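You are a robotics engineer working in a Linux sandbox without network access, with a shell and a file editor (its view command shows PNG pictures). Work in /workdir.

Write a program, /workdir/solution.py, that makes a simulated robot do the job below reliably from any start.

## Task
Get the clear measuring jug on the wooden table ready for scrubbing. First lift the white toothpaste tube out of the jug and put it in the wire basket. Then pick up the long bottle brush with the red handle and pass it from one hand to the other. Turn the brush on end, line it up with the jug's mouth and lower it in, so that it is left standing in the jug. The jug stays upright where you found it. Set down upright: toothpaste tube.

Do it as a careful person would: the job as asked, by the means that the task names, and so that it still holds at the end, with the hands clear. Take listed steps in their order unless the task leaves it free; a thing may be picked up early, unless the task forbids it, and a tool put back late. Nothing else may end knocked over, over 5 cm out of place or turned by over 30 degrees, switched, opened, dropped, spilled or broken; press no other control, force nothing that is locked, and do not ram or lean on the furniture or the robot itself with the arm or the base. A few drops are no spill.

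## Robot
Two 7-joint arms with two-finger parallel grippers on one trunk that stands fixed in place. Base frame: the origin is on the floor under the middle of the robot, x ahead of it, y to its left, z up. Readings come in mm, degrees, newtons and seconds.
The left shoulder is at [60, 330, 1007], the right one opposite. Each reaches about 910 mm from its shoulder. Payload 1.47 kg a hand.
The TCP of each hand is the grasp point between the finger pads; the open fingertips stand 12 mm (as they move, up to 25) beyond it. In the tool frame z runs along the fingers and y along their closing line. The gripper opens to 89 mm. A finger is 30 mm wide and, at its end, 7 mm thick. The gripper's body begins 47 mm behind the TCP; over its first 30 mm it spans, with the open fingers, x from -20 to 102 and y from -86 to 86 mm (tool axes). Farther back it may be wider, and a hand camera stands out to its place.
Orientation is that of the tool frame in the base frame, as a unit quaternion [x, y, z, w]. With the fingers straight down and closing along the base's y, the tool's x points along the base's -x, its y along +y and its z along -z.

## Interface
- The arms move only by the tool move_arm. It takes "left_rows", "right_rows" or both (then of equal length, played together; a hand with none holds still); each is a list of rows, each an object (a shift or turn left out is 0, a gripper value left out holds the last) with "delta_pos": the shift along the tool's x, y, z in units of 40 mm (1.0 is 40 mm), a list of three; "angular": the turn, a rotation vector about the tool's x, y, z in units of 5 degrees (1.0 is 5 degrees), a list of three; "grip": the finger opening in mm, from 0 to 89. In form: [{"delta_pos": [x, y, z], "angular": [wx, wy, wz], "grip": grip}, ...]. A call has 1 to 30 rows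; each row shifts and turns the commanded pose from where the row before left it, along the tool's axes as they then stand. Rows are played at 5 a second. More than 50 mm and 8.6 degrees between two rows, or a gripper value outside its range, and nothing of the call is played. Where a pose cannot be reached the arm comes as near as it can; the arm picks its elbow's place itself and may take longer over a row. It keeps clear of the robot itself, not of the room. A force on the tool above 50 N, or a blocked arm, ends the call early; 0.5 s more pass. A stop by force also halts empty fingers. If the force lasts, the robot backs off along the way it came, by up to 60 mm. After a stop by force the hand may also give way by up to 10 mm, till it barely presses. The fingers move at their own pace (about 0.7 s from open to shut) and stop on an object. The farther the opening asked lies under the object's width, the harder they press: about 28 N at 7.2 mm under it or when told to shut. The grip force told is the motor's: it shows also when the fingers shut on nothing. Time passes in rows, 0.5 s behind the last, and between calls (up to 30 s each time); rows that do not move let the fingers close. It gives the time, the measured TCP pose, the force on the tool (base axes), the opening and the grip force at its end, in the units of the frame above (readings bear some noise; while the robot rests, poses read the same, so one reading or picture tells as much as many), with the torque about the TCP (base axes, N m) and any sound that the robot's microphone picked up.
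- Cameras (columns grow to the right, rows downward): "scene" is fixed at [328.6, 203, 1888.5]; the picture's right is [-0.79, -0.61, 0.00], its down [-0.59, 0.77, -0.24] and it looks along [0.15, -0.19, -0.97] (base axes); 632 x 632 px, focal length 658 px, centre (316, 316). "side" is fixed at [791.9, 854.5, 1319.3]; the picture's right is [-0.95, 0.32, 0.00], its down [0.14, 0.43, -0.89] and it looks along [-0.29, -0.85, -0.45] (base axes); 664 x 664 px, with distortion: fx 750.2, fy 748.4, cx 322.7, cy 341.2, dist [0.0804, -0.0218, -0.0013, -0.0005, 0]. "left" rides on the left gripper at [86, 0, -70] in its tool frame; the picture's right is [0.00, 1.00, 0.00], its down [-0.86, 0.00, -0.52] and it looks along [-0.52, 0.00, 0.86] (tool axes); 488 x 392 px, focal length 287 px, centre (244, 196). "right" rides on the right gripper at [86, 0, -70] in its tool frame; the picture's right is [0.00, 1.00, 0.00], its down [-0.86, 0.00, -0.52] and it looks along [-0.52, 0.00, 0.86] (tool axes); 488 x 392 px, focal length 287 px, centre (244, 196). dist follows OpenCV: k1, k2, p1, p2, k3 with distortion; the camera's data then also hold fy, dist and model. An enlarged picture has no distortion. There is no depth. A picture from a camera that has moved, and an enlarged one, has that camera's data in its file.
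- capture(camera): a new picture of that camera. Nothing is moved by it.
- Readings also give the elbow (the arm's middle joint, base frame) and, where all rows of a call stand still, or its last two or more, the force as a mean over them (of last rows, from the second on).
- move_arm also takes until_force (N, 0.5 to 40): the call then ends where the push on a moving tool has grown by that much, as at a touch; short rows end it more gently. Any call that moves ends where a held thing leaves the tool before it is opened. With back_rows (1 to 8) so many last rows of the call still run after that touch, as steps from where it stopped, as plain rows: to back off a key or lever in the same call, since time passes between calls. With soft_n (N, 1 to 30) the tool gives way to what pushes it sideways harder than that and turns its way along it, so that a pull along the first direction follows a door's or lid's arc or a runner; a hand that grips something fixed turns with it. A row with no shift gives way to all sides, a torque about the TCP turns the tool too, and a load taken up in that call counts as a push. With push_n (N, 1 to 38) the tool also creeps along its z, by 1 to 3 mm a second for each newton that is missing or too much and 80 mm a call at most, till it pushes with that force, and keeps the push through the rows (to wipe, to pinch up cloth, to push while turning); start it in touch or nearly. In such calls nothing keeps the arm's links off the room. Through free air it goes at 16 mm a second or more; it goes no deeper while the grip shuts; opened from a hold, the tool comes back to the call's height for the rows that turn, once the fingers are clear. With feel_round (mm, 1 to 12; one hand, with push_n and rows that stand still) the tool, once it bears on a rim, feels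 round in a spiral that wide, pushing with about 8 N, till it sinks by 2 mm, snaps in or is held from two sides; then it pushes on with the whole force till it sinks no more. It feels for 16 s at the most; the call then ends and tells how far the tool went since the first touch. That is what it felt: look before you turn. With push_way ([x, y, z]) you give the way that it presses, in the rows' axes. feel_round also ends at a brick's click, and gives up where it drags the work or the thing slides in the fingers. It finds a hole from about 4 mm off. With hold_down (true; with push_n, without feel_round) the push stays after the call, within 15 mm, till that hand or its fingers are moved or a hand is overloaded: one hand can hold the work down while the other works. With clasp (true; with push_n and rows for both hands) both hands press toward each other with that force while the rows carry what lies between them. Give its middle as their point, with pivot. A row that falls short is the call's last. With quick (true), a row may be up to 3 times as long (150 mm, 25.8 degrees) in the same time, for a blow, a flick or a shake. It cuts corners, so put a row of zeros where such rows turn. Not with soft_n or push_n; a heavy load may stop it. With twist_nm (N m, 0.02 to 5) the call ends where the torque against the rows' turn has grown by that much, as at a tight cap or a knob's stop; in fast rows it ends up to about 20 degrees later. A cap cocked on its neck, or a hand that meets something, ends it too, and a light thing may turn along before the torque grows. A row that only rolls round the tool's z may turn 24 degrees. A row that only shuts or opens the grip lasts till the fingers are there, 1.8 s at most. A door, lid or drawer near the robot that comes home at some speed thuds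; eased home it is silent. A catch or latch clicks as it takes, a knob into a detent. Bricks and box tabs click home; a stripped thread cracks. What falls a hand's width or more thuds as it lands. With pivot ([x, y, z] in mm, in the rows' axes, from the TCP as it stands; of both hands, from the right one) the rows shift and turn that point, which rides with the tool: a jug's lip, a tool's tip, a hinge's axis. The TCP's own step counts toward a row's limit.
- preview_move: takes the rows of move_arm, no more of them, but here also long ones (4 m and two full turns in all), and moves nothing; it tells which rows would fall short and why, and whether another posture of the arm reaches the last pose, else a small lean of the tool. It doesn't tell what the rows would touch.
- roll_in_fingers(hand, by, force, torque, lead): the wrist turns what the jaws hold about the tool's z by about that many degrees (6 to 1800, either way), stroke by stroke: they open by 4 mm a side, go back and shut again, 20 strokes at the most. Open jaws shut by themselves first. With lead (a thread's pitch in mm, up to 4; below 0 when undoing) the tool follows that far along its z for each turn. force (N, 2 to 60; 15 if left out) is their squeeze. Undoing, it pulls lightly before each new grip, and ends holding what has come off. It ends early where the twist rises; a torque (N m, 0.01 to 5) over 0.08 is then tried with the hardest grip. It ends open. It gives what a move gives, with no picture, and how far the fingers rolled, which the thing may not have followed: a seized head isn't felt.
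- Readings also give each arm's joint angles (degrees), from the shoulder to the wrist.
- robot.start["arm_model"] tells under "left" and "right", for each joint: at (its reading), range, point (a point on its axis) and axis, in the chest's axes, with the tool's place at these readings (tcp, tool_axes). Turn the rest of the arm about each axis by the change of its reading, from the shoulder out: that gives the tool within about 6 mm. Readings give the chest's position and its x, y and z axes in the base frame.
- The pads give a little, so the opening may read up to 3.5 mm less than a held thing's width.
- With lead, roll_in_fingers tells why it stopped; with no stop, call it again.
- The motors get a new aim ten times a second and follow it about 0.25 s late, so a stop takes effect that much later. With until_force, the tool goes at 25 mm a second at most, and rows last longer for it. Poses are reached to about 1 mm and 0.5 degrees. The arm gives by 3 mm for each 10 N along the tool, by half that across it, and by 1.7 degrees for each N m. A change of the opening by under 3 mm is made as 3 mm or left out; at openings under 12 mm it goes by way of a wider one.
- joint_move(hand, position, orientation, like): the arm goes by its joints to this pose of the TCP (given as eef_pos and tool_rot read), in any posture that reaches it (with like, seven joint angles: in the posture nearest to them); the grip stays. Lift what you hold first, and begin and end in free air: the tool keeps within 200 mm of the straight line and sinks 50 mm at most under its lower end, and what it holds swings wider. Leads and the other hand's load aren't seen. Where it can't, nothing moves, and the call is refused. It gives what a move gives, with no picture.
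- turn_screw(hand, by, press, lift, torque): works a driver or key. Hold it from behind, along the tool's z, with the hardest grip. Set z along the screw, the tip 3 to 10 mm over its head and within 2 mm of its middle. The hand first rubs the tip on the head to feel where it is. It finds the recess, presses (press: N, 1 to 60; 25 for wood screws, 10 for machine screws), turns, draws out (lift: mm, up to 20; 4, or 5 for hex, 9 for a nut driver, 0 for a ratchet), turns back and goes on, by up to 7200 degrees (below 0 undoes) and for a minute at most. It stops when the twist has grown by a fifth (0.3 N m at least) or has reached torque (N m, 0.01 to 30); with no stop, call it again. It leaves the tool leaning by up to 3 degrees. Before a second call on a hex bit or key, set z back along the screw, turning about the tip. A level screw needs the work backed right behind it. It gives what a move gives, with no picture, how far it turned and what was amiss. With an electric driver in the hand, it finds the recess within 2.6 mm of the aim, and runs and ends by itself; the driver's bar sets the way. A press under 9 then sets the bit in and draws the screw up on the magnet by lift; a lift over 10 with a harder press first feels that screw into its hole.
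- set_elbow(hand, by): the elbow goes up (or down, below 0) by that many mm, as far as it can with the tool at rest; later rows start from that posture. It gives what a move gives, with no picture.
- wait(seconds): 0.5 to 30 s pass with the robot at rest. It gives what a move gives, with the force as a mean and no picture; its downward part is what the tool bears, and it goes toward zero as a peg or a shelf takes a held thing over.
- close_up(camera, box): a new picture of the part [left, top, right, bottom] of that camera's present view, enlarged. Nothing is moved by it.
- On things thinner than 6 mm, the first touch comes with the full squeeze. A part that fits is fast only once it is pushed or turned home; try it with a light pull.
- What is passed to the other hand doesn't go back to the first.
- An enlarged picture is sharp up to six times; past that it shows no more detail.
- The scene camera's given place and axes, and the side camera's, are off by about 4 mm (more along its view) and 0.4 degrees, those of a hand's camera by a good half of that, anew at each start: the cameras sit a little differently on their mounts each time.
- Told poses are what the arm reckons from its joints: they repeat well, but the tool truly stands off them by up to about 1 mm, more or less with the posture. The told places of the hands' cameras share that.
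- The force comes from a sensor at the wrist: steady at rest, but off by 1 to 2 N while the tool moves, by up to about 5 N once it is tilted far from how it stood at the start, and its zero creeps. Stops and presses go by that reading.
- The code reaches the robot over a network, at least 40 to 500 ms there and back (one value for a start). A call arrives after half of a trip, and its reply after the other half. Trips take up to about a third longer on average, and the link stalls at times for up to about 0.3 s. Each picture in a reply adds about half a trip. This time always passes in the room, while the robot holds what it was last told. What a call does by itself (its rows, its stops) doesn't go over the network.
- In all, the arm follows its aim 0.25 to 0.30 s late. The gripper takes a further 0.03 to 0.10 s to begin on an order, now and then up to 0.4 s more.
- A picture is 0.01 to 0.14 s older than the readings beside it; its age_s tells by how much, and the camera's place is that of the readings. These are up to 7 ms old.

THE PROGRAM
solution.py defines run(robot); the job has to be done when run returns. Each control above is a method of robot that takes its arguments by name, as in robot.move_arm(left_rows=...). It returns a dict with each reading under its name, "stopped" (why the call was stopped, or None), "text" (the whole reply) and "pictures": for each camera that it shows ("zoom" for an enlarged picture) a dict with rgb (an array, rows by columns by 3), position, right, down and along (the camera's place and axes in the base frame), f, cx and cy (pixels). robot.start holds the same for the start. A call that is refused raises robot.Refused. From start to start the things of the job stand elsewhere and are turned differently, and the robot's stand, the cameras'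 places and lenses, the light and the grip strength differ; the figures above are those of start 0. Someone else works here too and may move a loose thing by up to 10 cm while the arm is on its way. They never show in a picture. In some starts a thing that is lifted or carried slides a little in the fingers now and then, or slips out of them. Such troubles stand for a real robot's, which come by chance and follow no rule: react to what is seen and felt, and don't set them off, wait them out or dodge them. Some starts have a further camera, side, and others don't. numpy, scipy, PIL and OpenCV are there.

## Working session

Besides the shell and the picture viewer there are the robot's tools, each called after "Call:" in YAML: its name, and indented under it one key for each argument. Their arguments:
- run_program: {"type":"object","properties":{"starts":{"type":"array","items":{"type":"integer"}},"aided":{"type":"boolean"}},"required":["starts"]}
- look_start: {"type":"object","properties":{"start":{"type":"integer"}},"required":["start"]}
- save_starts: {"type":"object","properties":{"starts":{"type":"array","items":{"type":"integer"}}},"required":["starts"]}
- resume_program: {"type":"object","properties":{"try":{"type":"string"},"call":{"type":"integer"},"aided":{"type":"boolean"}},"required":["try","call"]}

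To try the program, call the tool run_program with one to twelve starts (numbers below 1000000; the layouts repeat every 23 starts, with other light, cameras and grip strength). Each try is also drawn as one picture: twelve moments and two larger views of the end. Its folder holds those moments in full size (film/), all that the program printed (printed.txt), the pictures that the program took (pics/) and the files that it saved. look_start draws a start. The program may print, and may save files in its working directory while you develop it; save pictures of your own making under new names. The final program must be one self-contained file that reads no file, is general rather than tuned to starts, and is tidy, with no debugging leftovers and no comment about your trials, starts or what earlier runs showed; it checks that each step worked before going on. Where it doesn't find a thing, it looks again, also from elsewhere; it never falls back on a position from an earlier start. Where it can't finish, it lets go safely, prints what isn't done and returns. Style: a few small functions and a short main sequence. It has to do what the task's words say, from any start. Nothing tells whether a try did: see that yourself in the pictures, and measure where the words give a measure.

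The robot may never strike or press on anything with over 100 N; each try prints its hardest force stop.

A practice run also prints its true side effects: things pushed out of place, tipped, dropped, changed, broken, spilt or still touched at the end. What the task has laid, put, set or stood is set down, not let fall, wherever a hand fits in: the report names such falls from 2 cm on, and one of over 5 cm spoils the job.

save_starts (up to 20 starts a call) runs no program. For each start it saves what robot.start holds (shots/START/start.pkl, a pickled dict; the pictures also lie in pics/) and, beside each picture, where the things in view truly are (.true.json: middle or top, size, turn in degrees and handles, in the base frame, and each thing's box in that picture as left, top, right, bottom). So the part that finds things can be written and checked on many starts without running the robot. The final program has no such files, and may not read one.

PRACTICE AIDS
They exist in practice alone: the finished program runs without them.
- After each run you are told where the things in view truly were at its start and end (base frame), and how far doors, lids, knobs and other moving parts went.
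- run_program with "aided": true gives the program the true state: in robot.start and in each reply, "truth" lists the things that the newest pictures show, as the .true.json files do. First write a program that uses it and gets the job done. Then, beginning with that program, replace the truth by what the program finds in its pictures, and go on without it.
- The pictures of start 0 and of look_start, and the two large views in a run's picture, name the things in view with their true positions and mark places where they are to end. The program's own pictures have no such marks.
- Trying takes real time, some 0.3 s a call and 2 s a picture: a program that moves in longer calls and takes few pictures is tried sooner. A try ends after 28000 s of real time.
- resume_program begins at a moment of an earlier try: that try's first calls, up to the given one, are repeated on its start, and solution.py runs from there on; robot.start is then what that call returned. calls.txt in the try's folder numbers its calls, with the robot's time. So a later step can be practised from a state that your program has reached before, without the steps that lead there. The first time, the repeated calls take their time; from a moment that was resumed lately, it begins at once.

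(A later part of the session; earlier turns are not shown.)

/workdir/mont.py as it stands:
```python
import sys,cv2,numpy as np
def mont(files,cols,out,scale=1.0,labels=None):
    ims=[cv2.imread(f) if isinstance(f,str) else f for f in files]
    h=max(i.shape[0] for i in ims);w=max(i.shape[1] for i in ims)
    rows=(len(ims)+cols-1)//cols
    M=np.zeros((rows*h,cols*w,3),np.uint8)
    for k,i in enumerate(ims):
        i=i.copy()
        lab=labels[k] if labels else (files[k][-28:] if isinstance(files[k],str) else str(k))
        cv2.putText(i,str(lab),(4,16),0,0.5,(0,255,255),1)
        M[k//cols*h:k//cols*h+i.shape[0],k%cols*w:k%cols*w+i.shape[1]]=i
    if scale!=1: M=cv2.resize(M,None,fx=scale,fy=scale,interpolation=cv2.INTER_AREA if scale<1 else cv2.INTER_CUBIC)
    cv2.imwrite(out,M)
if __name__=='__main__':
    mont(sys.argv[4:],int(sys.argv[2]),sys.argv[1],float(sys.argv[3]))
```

View /workdir/v/a.png

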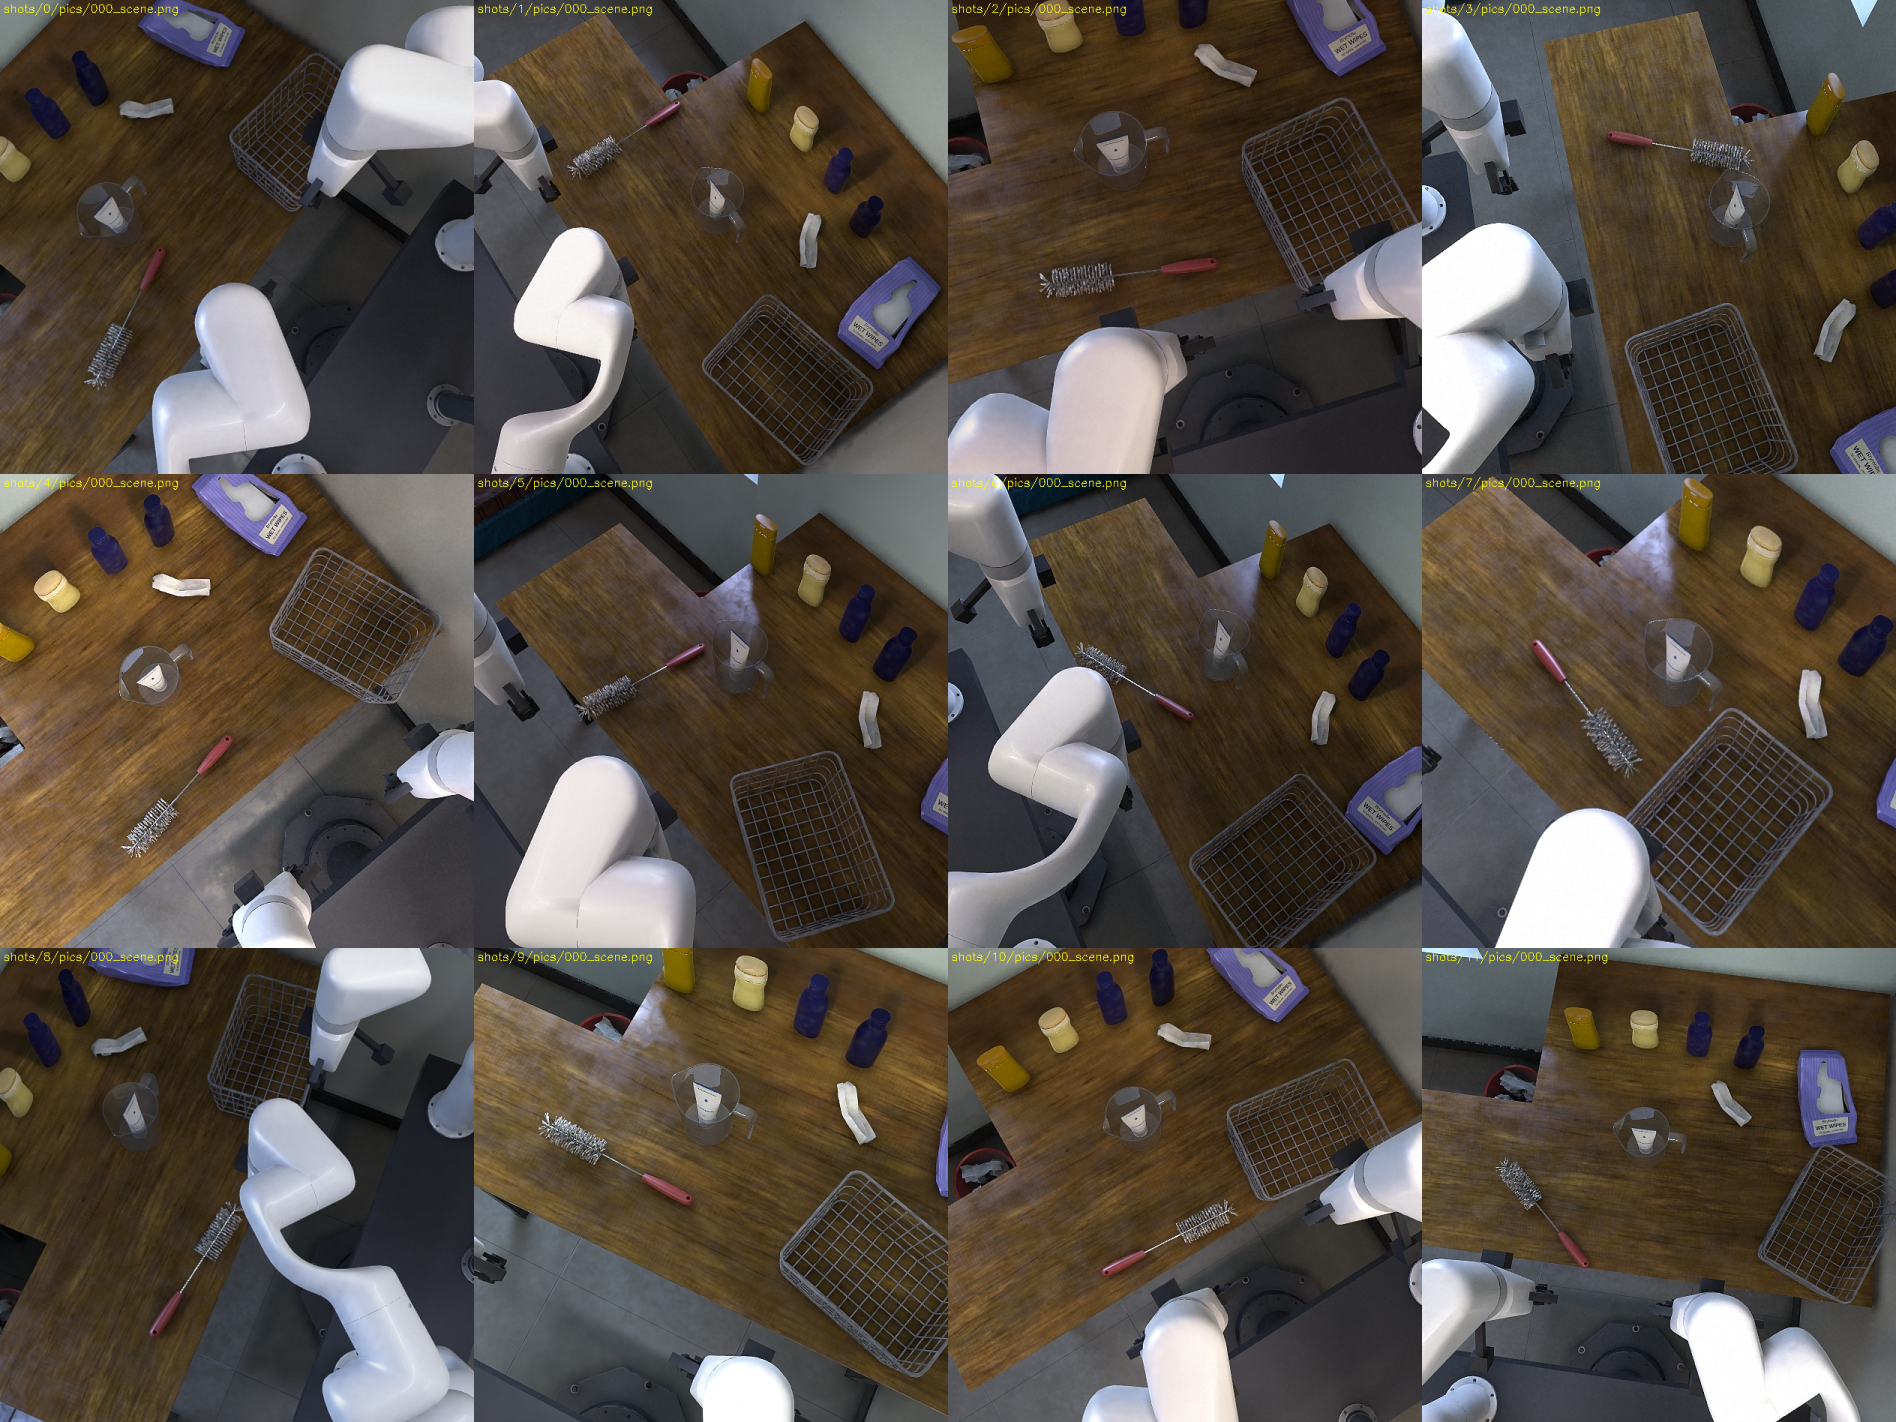

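View /workdir/v/b.png

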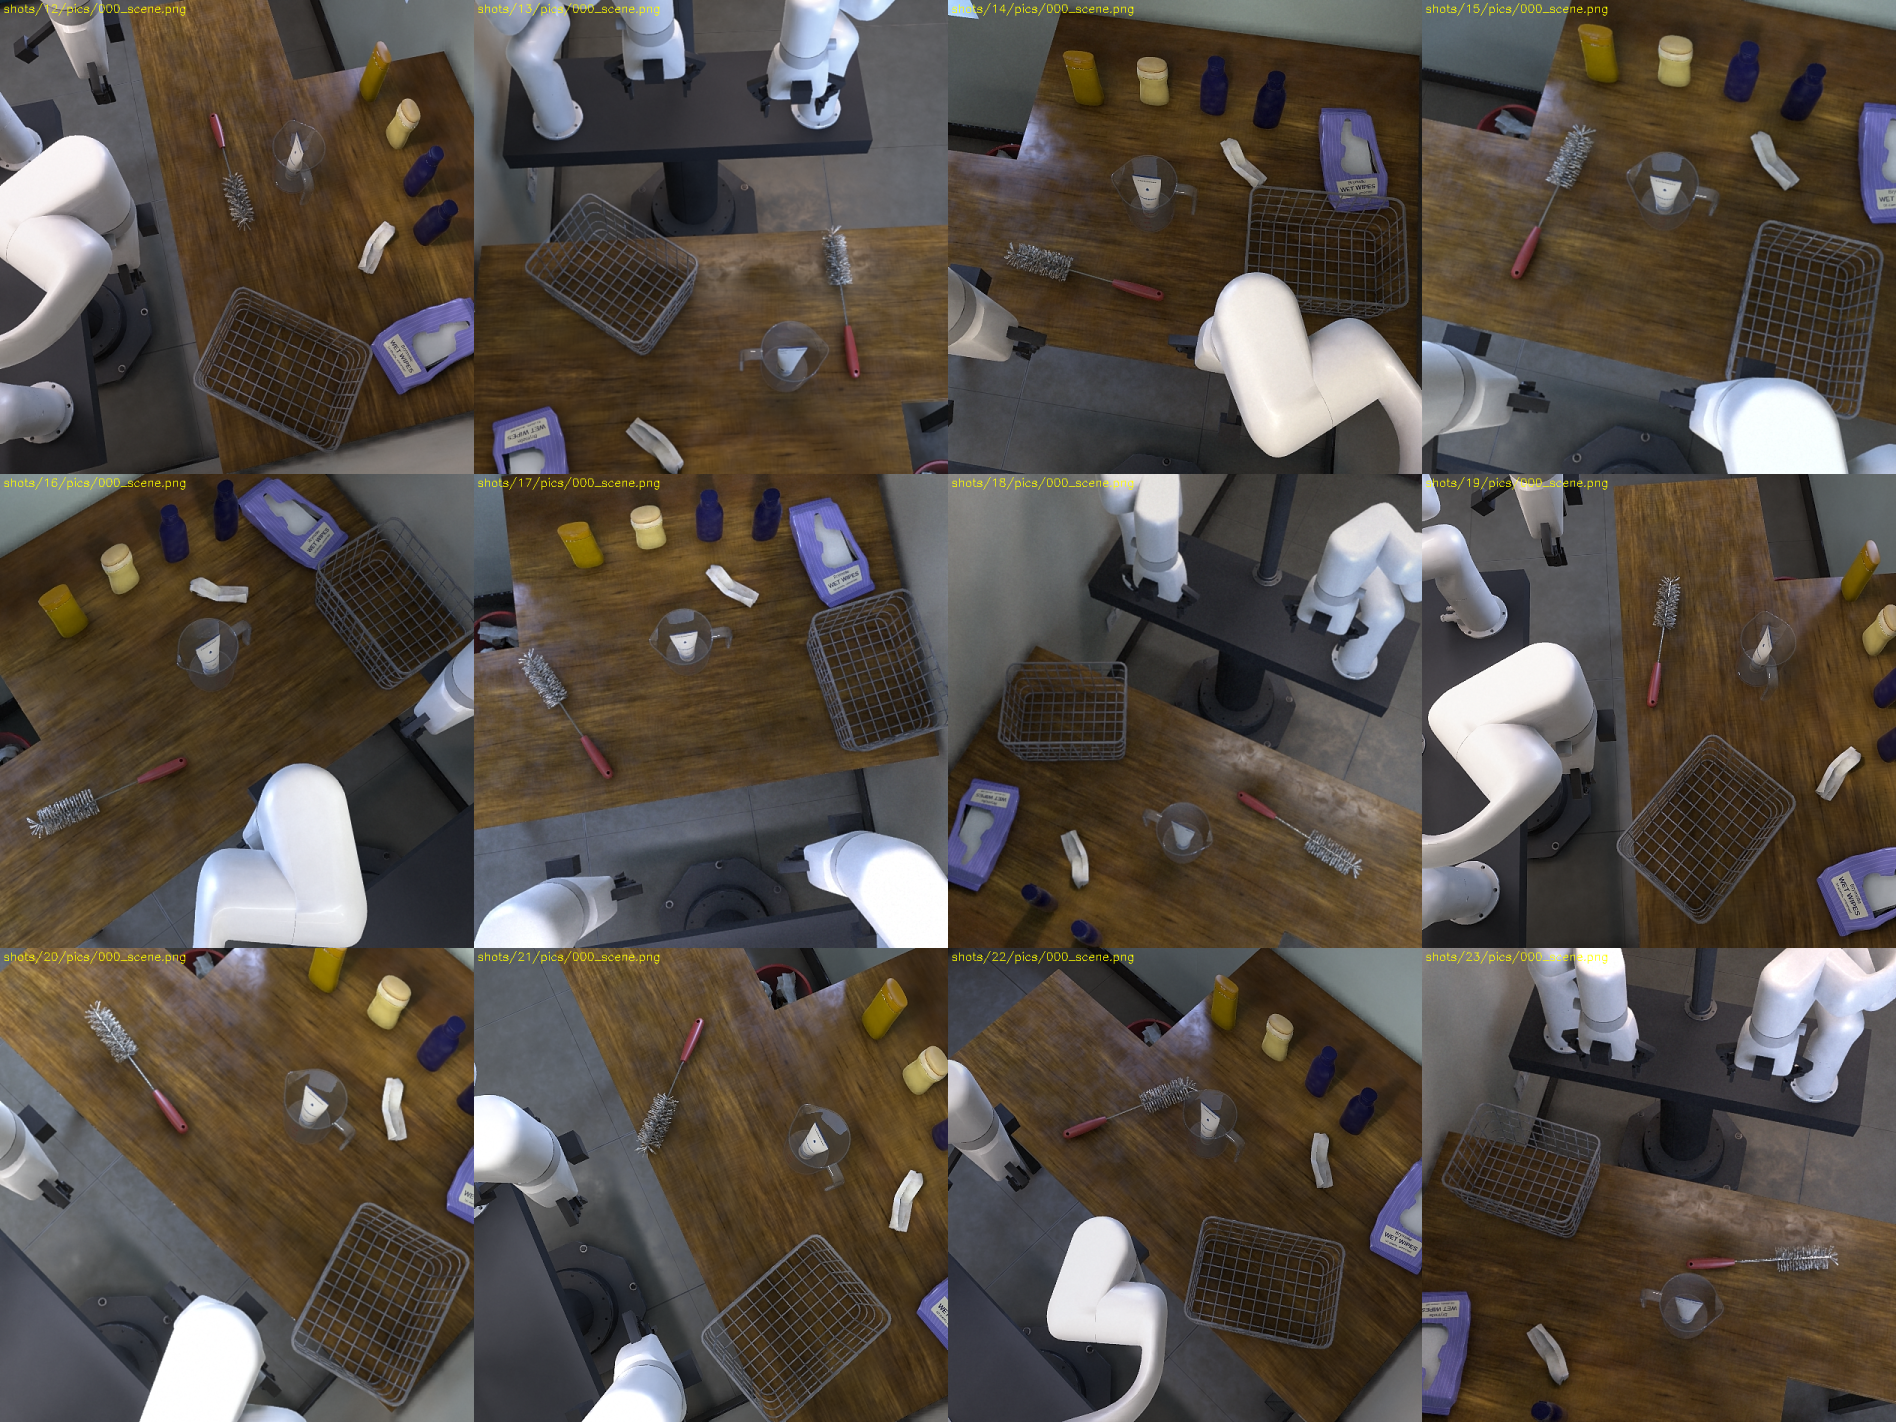

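```bash
cd /workdir; python3 mont.py v/a.png 4 0.7 $(for i in 1 2 3 4 5 6 7 8 9 10 11 12; do echo shots/$i/pics/000_side.png; done); python3 mont.py v/b.png 4 1 $(for i in 1 2 3 4 5 6 ; do echo shots/$i/pics/000_right.png shots/$i/pics/000_left.png; done)
```

```text
(no output)
```

View /workdir/v/a.png

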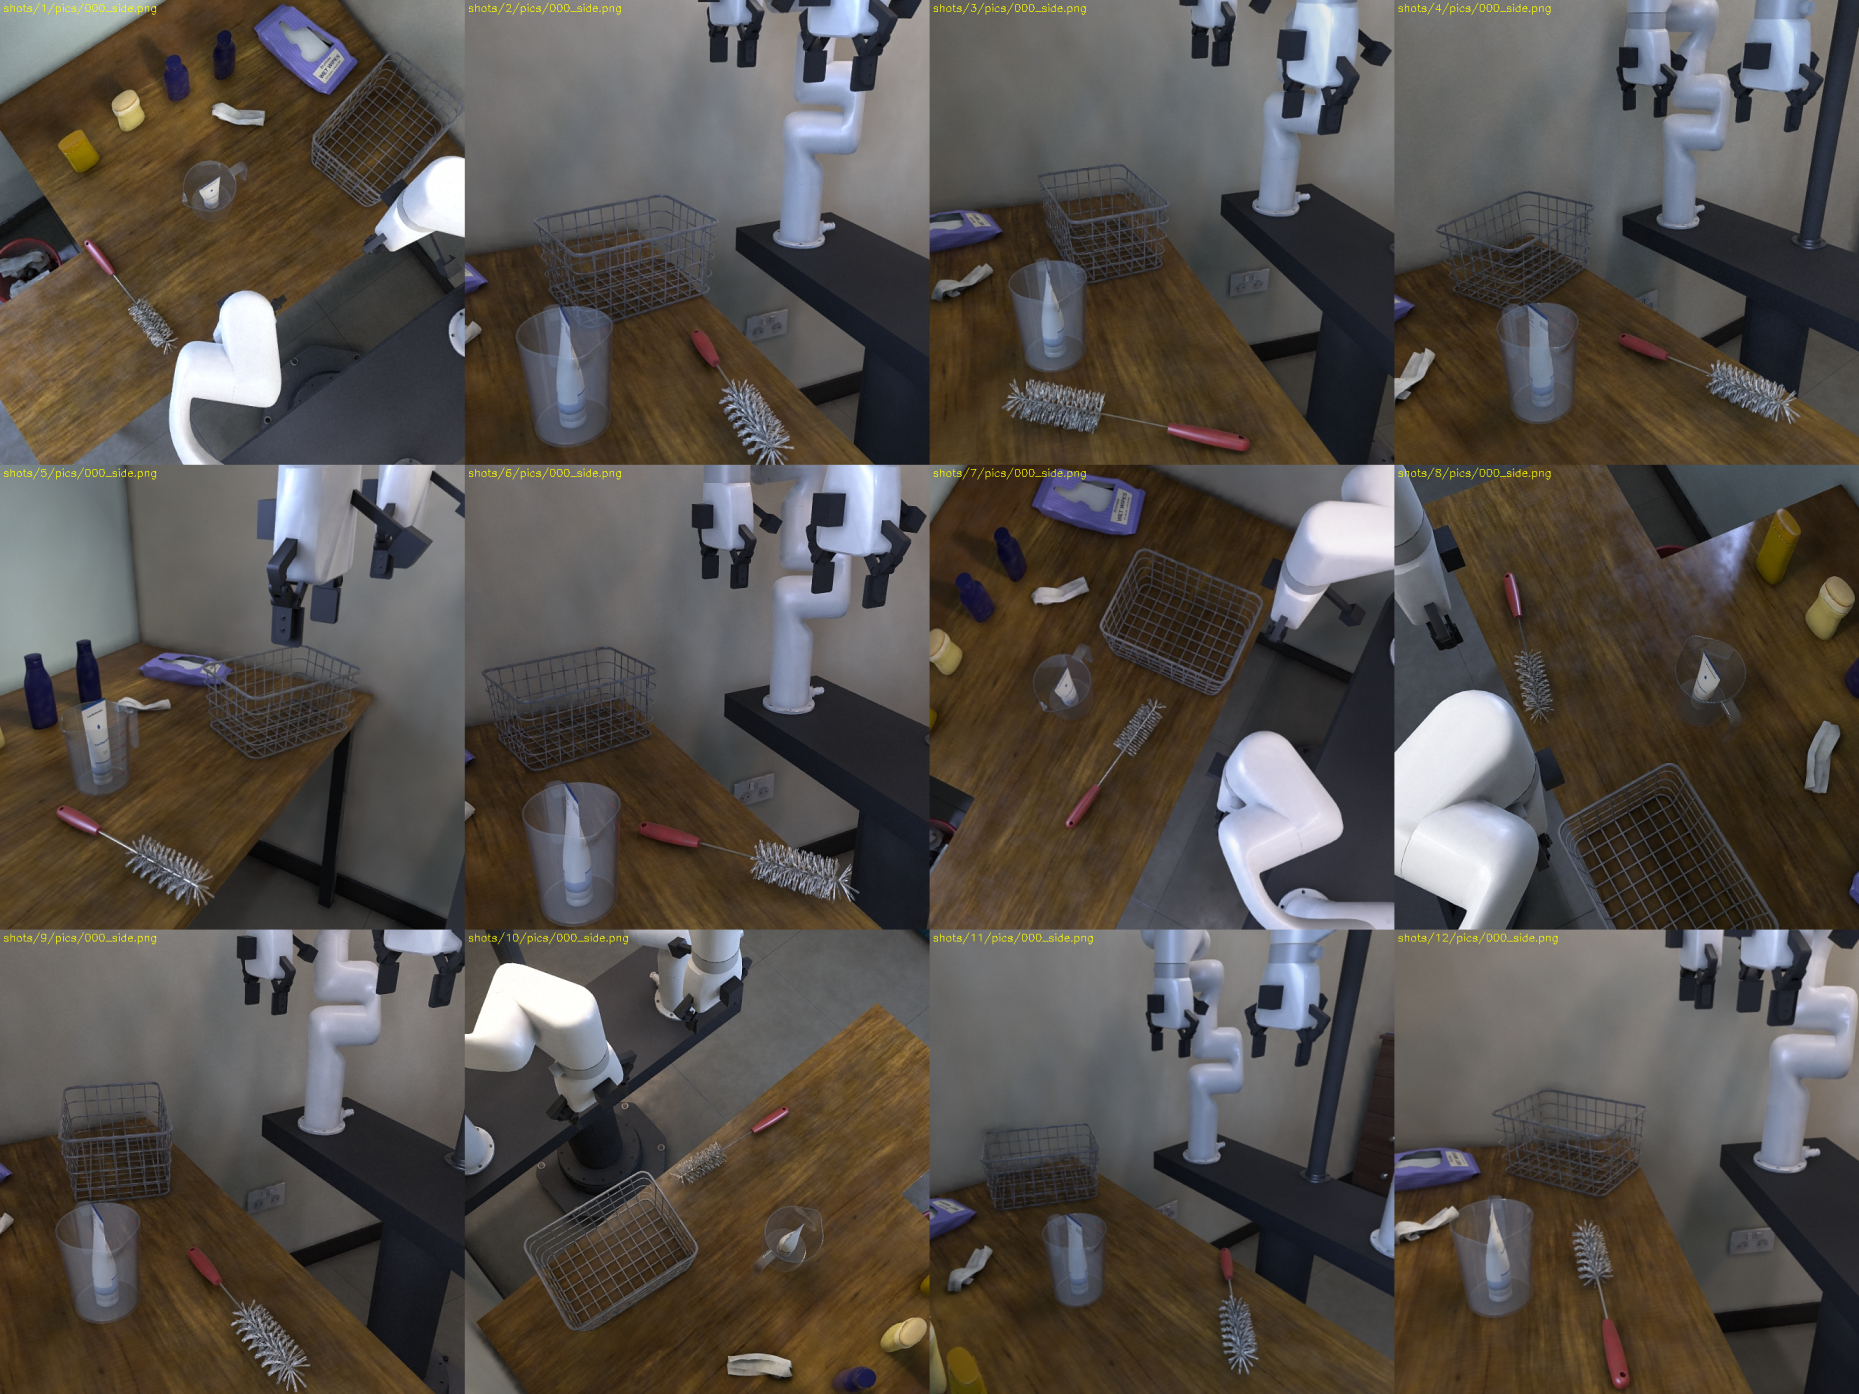

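View /workdir/v/b.png

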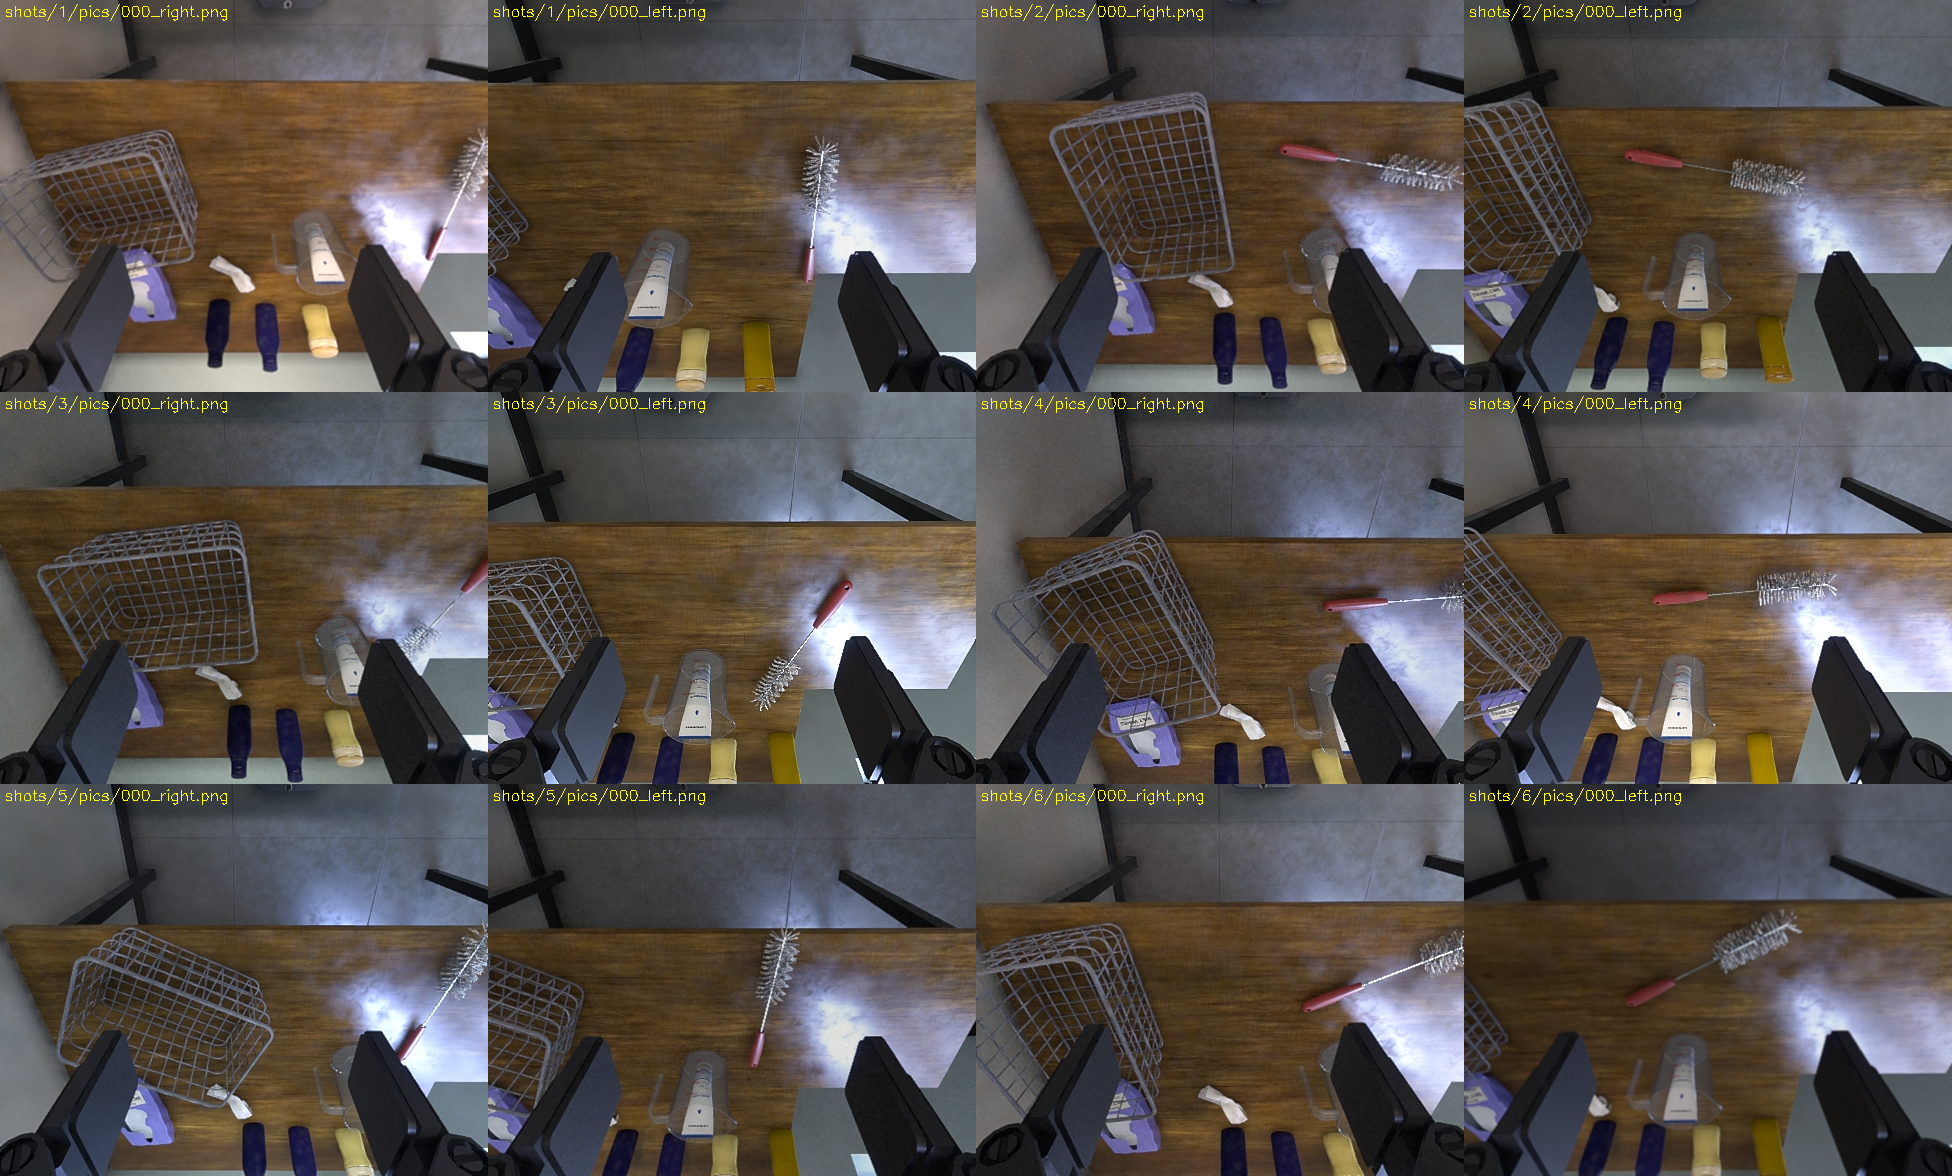

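```bash
cd /workdir; cat > kin.py <<'E'
import numpy as np,pickle
from scipy.spatial.transform import Rotation as Rot
from scipy.optimize import least_squares
st=pickle.load(open('shots/0/start.pkl','rb'))
class Arm:
    def __init__(s,m,chest=(0,0,1007)):
        s.at=np.array(m['at']);s.rng=np.array(m['range']);s.pt=np.array(m['point'])+chest
        s.ax=np.array(m['axis']);s.ax/=np.linalg.norm(s.ax,axis=1)[:,None]
        s.tcp=np.array(m['tcp'])+chest;s.R=Rot.from_matrix(np.array(m['tool_axes']).T).as_matrix()
    def fk(s,q,full=False):
        R=np.eye(3);t=np.zeros(3);P=[];A=[]
        for a,p,d in zip(s.ax,s.pt,np.radians(q-s.at)):
            P.append(R@p+t);A.append(R@a)
            K=np.array([[0,-a[2],a[1]],[a[2],0,-a[0]],[-a[1],a[0],0]])
            r=np.eye(3)+np.sin(d)*K+(1-np.cos(d))*K@K
            t=R@(p-r@p)+t;R=R@r
        if full: return R@s.tcp+t,R@s.R,np.array(P),np.array(A)
        return R@s.tcp+t,R@s.R
    def ik(s,p,R,q0,n=60):
        q=np.array(q0,float)
        for i in range(n):
            pp,RR,P,A=s.fk(q,True)
            e=np.r_[p-pp,250*Rot.from_matrix(R@RR.T).as_rotvec()]
            if np.linalg.norm(e)<0.3:break
            J=np.r_[np.cross(A,pp-P).T,250*A.T]
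            dq=np.degrees(J.T@np.linalg.solve(J@J.T+100*np.eye(6),e))
            q=np.clip(q+dq*min(1,15/np.abs(dq).max()),s.rng[:,0]+3,s.rng[:,1]-3)
        return q,np.linalg.norm(e)
arms={h:Arm(st['arm_model'][h]) for h in('left','right')}
def aim(yaw,pitch,roll=0):
    y,p=np.radians([yaw,pitch])
    z=np.array([np.cos(y)*np.cos(p),np.sin(y)*np.cos(p),-np.sin(p)])
    x=np.array([np.cos(y)*np.sin(p),np.sin(y)*np.sin(p),np.cos(p)])
    return np.c_[x,np.cross(z,x),z]@Rot.from_euler('z',roll,degrees=True).as_matrix()
E
cat > t1.py <<'E'
from kin import *
np.set_printoptions(precision=0,suppress=True,linewidth=200)
a=arms['right']
q0=np.array([30,0,0,70,0,40,0.])
for xy in [(730,185),(780,97),(780,-13),(680,-5),(830,150)]:
  for yaw in (0,15,30):
    out=[]
    for pitch in (0,15,25,35,45,55):
        r=[a.ik(np.array([*xy,z]),aim(yaw,pitch),q0,150) for z in (905,1075)]
        out.append('%d:%3.0f/%3.0f'%(pitch,r[0][1],r[1][1]))
    print(xy,yaw,out,a.ik(np.array([*xy,905]),aim(yaw,25),q0,150)[0])
for xy in [(730,185),(780,97),(780,-13),(680,-5),(830,150)]:
    yaw=np.degrees(np.arctan2(xy[1]+330,xy[0]-60))
    print(xy,[(pitch,round(a.ik(np.array([*xy,z]),aim(yaw,pitch),q0,150)[1])) for pitch in (-15,0,15,30) for z in (1050,1220)])
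E
python3 t1.py
```

```text
(730, 185) 0 ['0:  0/  0', '15:  0/  0', '25:  0/  0', '35:  0/  9', '45:  1/ 30', '55: 22/ 55'] [ 45.  64.  -1.  51. -78.  40.  99.]
(730, 185) 15 ['0:  0/  0', '15:  0/  0', '25:  0/  0', '35:  0/  0', '45:  0/ 10', '55:  5/ 36'] [ 46.  59. -15.  59. -80.  15. 102.]
(730, 185) 30 ['0:  0/  0', '15:  0/  0', '25:  0/  0', '35:  0/  0', '45:  0/  0', '55:  0/ 28'] [ 52.  63. -30.  70. -19. -14.  46.]
(780, 97) 0 ['0:  0/  0', '15:  0/  0', '25:  0/  0', '35:  0/  0', '45:  0/ 13', '55:  6/ 40'] [ 40.  58. -10.  60. -80.  27. 103.]
(780, 97) 15 ['0:  0/  0', '15:  0/  0', '25:  0/  0', '35:  0/  0', '45:  0/  0', '55:  0/ 25'] [ 53.  64. -45.  68. -48.  -7.  89.]
(780, 97) 30 ['0:  0/  0', '15:  0/  0', '25:  0/  0', '35:  0/  0', '45:  0/  0', '55:  0/ 21'] [ 32.  58.  -3.  74.  -2. -18.   5.]
(780, -13) 0 ['0:  0/  0', '15:  0/  0', '25:  0/  0', '35:  0/  0', '45:  0/  0', '55:  0/  0'] [  33.   46.  -10.   79. -103.   20.  122.]
(780, -13) 15 ['0:  0/  0', '15:  0/  0', '25:  0/  0', '35:  0/  0', '45:  0/  0', '55:  0/  0'] [ 50.  56. -40.  91. -12. -24.  44.]
(780, -13) 30 ['0:  0/  0', '15:  0/  0', '25:  0/  0', '35:  0/  0', '45:  0/  0', '55:  0/  0'] [  0.  54.  36.  91.  15. -25. -43.]
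(680, -5) 0 ['0:  0/  0', '15:  0/  0', '25:  0/  0', '35:  0/  0', '45:  0/  0', '55:  0/  0'] [  19.   31.   17.  104. -116.   38.  129.]
(680, -5) 15 ['0:  0/  0', '15:  0/  0', '25:  0/  0', '35:  0/  0', '45:  0/  0', '55:  0/  0'] [  11.   31.   20.  103. -139.   25.  138.]
(680, -5) 30 ['0:  0/  0', '15:  0/  0', '25:  0/  0', '35:  0/  0', '45:  0/  0', '55:  0/  0'] [ 32.  37.  -8. 115. -10. -38.  11.]
(830, 150) 0 ['0: 30/ 15', '15: 20/ 25', '25: 25/ 34', '35: 36/ 53', '45: 52/ 74', '55: 69/ 97'] [ 50.  84. -54.  32.  -0.  25.  64.]
(830, 150) 15 ['0:  9/  3', '15:  9/  8', '25: 10/ 18', '35: 22/ 37', '45: 35/ 54', '55: 58/ 86'] [ 37.  90. -38.  15.  -0.  19.  44.]
(830, 150) 30 ['0: 13/ 12', '15: 11/  3', '25:  7/ 12', '35: 17/ 30', '45: 29/ 49', '55: 52/ 80'] [33. 81. -5. 31. -0.  3.  6.]
(730, 185) [(-15, 0), (-15, 0), (0, 0), (0, 0), (15, 0), (15, 0), (30, 0), (30, 3)]
(780, 97) [(-15, 0), (-15, 0), (0, 0), (0, 0), (15, 0), (15, 0), (30, 0), (30, 0)]
(780, -13) [(-15, 0), (-15, 0), (0, 0), (0, 0), (15, 0), (15, 0), (30, 0), (30, 0)]
(680, -5) [(-15, 0), (-15, 0), (0, 0), (0, 0), (15, 0), (15, 0), (30, 0), (30, 0)]
(830, 150) [(-15, 34), (-15, 45), (0, 12), (0, 27), (15, 1), (15, 32), (30, 15), (30, 59)]
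```

```bash
cd /workdir; mkdir -p dev; cat > dev/base.py <<'E'
import numpy as np, cv2, pickle
from scipy.spatial.transform import Rotation as Rot
np.set_printoptions(precision=1,suppress=True,linewidth=200)
def aim(yaw,pitch,roll=0):
    y,p=np.radians([yaw,pitch])
    z=np.array([np.cos(y)*np.cos(p),np.sin(y)*np.cos(p),-np.sin(p)])
    x=np.array([np.cos(y)*np.sin(p),np.sin(y)*np.sin(p),np.cos(p)])
    return np.c_[x,np.cross(z,x),z]@Rot.from_euler('z',roll,degrees=True).as_matrix()
class Rig:
    def __init__(s,robot):
        s.robot=robot;s.last=robot.start;s.truth={};s.note(robot.start)
    def note(s,r):
        if 'left_eef_pos' in r: s.last=r
        for t in r.get('truth',[]) or []: s.truth[t['name']]=t
        return r
    def pose(s,h):
        return np.array(s.last[h+'_eef_pos'],float),Rot.from_quat(s.last[h+'_tool_rot']).as_matrix()
    def rows(s,h,p,R,step=40,turn=7,n=None):
        p0,R0=s.pose(h)
        R=R0 if R is None else R
        w=Rot.from_matrix(R0.T@R).as_rotvec()
        n=n or max(1,int(np.ceil(max(np.linalg.norm(p-p0)/step,np.degrees(np.linalg.norm(w))/turn))))
        out=[]
        for i in range(n):
            Ri=R0@Rot.from_rotvec(w*i/n).as_matrix()
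            out.append({'delta_pos':(Ri.T@(p-p0)/n/40).tolist(),'angular':(np.degrees(w)/n/5).tolist()})
        return out
    def go(s,h,p,R=None,step=40,turn=7,grip=None,**kw):
        p=np.array(p,float)
        rows=s.rows(h,p,R,step,turn)
        if grip is not None: rows[0]['grip']=grip
        for i in range(0,len(rows),30):
            r=s.note(s.robot.move_arm(**{h+'_rows':rows[i:i+30]},**kw))
            if r['stopped']: break
        s.say(h,'go',p,R)
        return r
    def say(s,h,w,p=None,R=None):
        r=s.last;pp,RR=s.pose(h)
        print(w,h,'t',r['time_s'],'pos',pp,'err',None if p is None else pp-p,None if R is None else round(np.degrees(Rot.from_matrix(RR.T@R).magnitude()),1),'F',r[h+'_ft_force'],'T',r[h+'_torque'],'op',r[h+'_opening'],r[h+'_finger_force'],'q',np.round(r[h+'_joint angles']).astype(int),r['stopped'],list(r.get('pictures',{})))
    def grip(s,h,w,**kw):
        r=s.note(s.robot.move_arm(**{h+'_rows':[{'grip':w}]},**kw));s.say(h,'grip');return r
    def jm(s,h,p,R,like=None):
        kw={} if like is None else {'like':list(map(float,like))}
        r=s.note(s.robot.joint_move(hand=h,position=list(map(float,p)),orientation=Rot.from_matrix(R).as_quat().tolist(),**kw));s.say(h,'jm',np.array(p),R);return r
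    def cap(s,c):
        return s.note(s.robot.capture(camera=c))['pictures'][c]
    def zoom(s,c,P,rad,cam=None):
        cam=cam or s.cap(c)
        u=project(cam,P);d=np.dot(np.array(P)-cam['position'],cam['along']);k=rad*cam['f']/d
        H,W=cam['rgb'].shape[:2]
        box=[max(0,u[0]-k),max(0,u[1]-k),min(W,u[0]+k),min(H,u[1]+k)]
        return s.note(s.robot.close_up(camera=c,box=[int(b) for b in box]))['pictures']['zoom']
    def wait(s,h,t=0.5):
        r=s.note(s.robot.wait(seconds=t));s.say(h,'wait');return r
def project(cam,P):
    d=np.asarray(P,float)-cam['position'];z=d@cam['along']
    return np.stack([cam['cx']+cam['f']*(d@cam['right'])/z,cam['cy']+cam['f']*(d@cam['down'])/z],-1)
E
cat > dev/e1.py <<'E'
def run(robot):
    g=Rig(robot)
    print(robot.start.get('truth'))
    T=np.array(g.truth['toothpaste tube']['centre']);B=np.array(g.truth['bottle brush']['centre']);H=np.array(g.truth['bottle brush']['handles'][0]);K=np.array(g.truth['basket']['top'])
    g.zoom('side',T,110);g.zoom('scene',T,110);g.zoom('scene',B,180);g.zoom('side',B,180);g.zoom('scene',K,200)
    g.go('left',[400,330,1100])
    r=g.jm('right',[500,-200,1100],aim(0,60),like=[20,0,0,80,0,60,20])
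    print(r['text'])
    R=aim(0,30)
    r=g.go('right',[T[0]-130,T[1],1000],R)
    print(r['text'])
    g.zoom('right',T,110)
    G=np.array([T[0],T[1],908])
    g.go('right',G-70*R[:,2],R,grip=75)
    g.zoom('right',T+[0,0,60],80)
    g.go('right',G,R,step=15)
    g.zoom('side',T+[0,0,60],130)
    g.wait('right')
    g.grip('right',52)
    g.zoom('side',T+[0,0,60],130)
    g.cap('right')
    g.go('right',G+[0,0,20],R,step=10)
    g.wait('right')
    g.go('right',G+[0,0,180],R,step=20)
    g.wait('right')
    g.zoom('side',T+[0,0,200],130)
    print(g.truth['toothpaste tube'])
    R2=aim(5,30)
    g.go('right',[K[0],K[1],1090],R2,step=30)
    g.cap('right')
    g.go('right',[K[0],K[1],925],R2,step=25)
    g.cap('right')
    g.go('right',[K[0],K[1],895],R2,step=3,until_force=2)
    g.wait('right')
    g.zoom('side',K+[0,0,100],200)
    print(g.truth['toothpaste tube'])
    g.grip('right',80)
    p,_=g.pose('right')
    g.go('right',p-60*R2[:,2]+[0,0,20],R2,step=15)
    g.cap('right')
    g.zoom('side',K+[0,0,100],200)
    print(g.truth['toothpaste tube'])
E
cat dev/base.py dev/e1.py > solution.py
```

```text
(no output)
```

Call:
run_program:
  starts: [0]
  aided: true

```text
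start 0: the program ran to its end; ended at 35 s after 45 calls; force stops 0; side effects: toothpaste tube was dropped, not set down; toothpaste tube was let fall 10 cm into its place; picture: runs/003_start0/film.png
truly, at the start (base frame, mm): toothpaste tube middle [730.0, 131.0, 836.0], turned -90.0 degrees; basket top [506.0, -288.0, 755.0], turned 84.0 degrees; bottle brush middle [576.0, 270.0, 782.0], turned 105.0 degrees; measuring jug middle [730.0, 116.0, 822.0], turned -90.0 degrees; wire basket middle [506.0, -288.0, 825.0], turned 84.0 degrees
truly, at the end (base frame, mm): toothpaste tube middle [517.0, -277.0, 837.0], turned -86.0 degrees; basket top [506.0, -288.0, 755.0], turned 84.0 degrees; bottle brush middle [576.0, 270.0, 782.0], turned 105.0 degrees; measuring jug middle [730.0, 116.0, 822.0], turned -90.0 degrees; wire basket middle [506.0, -288.0, 825.0], turned 84.0 degrees
truly, parts that move: navy bottle lid turns from 0 (shut) to 150 (open) degrees: -0 at the start, -0 to -0 on the way, -0 at the end; cream bottle lid turns from 0 (shut) to 150 (open) degrees: -0 at the start, -0 to -0 on the way, -0 at the end; navy bottle lid turns from 0 (shut) to 150 (open) degrees: -0 at the start, -0 to -0 on the way, -0 at the end; navy bottle lid turns from 0 (shut) to 150 (open) degrees: -0 at the start, -0 to -0 on the way, -0 at the end
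2 908.2] err None None F [-0.1, 0.8, 0.7] T [-0.07, 0.1, -0.1] op 55.4 17.1 q [ 51  54 -20  68 -62  26  96] None []
go right t 18.3 pos [729.8 131.  927.6] err [-0.2  0.  -0.4] 0.3 F [0.1, 0.8, -1.0] T [-0.06, 0.08, -0.09] op 55.4 17.4 q [ 51  52 -19  68 -61  27  93] None []
wait right t 19.4 pos [730.  131.  928.1] err None None F [0.2, 0.7, -1.3] T [-0.06, 0.04, -0.08] op 55.4 16.7 q [ 51  52 -19  68 -61  27  93] None []
go right t 21.6 pos [ 730.5  131.1 1088.5] err [0.5 0.1 0.5] 0.3 F [0.8, 0.8, -1.2] T [-0.06, 0.1, -0.1] op 55.4 16.8 q [ 47  44 -10  58 -49  40  70] None []
wait right t 22.7 pos [ 730.2  131.5 1088.6] err None None F [0.3, 0.5, -0.8] T [-0.04, 0.11, -0.06] op 55.4 16.4 q [ 47  44 -10  58 -49  40  70] None []
{'name': 'toothpaste tube', 'centre': [730.0, 131.0, 1017.0], 'size': [56.0, 36.0, 165.0], 'yaw': -90.0, 'tilt': 1, 'foot_top_z': [934.0, 1099.0]}
go right t 26.7 pos [ 525.4 -254.7 1087.9] err [19.4 33.3 -2.1] 0.4 F [0.0, 0.8, -0.6] T [-0.07, 0.1, -0.09] op 55.4 16.5 q [ 36 -34 -32 147 -86  12  72] stopped in row 16 (right hand): the arm was blocked; the commanded pose is now the measured one []
go right t 28.2 pos [ 518.9 -267.9 1030.8] err [ 12.9  20.1 105.8] 0.3 F [0.4, 0.9, -0.8] T [-0.08, 0.11, -0.1] op 55.4 16.8 q [  38  -30  -38  148 -115   10   99] stopped in row 4 (right hand): the arm was blocked (forearm on something outside); the commanded pose is now the measured one []
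go right t 30.8 pos [ 517.9 -275.2 1018.1] err [ 11.9  12.8 123.1] 1.0 F [0.4, 0.3, -1.1] T [-0.06, 0.07, -0.05] op 55.4 16.6 q [  37  -28  -37  148 -121    9  106] stopped in row 4 (right hand): the arm was blocked (forearm on something outside); the commanded pose is now the measured one []
wait right t 31.8 pos [ 518.1 -275.1 1017.8] err None None F [0.4, 0.3, -0.8] T [-0.04, 0.12, -0.03] op 55.4 17.1 q [  37  -28  -37  147 -121    9  106] None []
{'name': 'toothpaste tube', 'centre': [517.0, -277.0, 943.0], 'size': [56.0, 36.0, 165.0], 'yaw': -86.0, 'tilt': 1, 'foot_top_z': [860.0, 1025.0]}
grip right t 33.3 pos [ 518.  -275.1 1017.8] err None None F [0.5, 0.5, 0.7] T [-0.06, 0.13, -0.06] op 79.9 0.1 q [  37  -28  -37  147 -121    9  106] None []
go right t 34.9 pos [ 466.  -279.4 1068. ] err [-0.2  0.2  0.2] 0.3 F [0.1, 0.9, 0.5] T [-0.08, 0.08, -0.11] op 79.9 0.0 q [ 21 -46 -24 161 -77   7  62] None []
{'name': 'toothpaste tube', 'centre': [517.0, -277.0, 837.0], 'size': [56.0, 36.0, 165.0], 'yaw': -86.0, 'tilt': 0, 'foot_top_z': [755.0, 920.0]}
```

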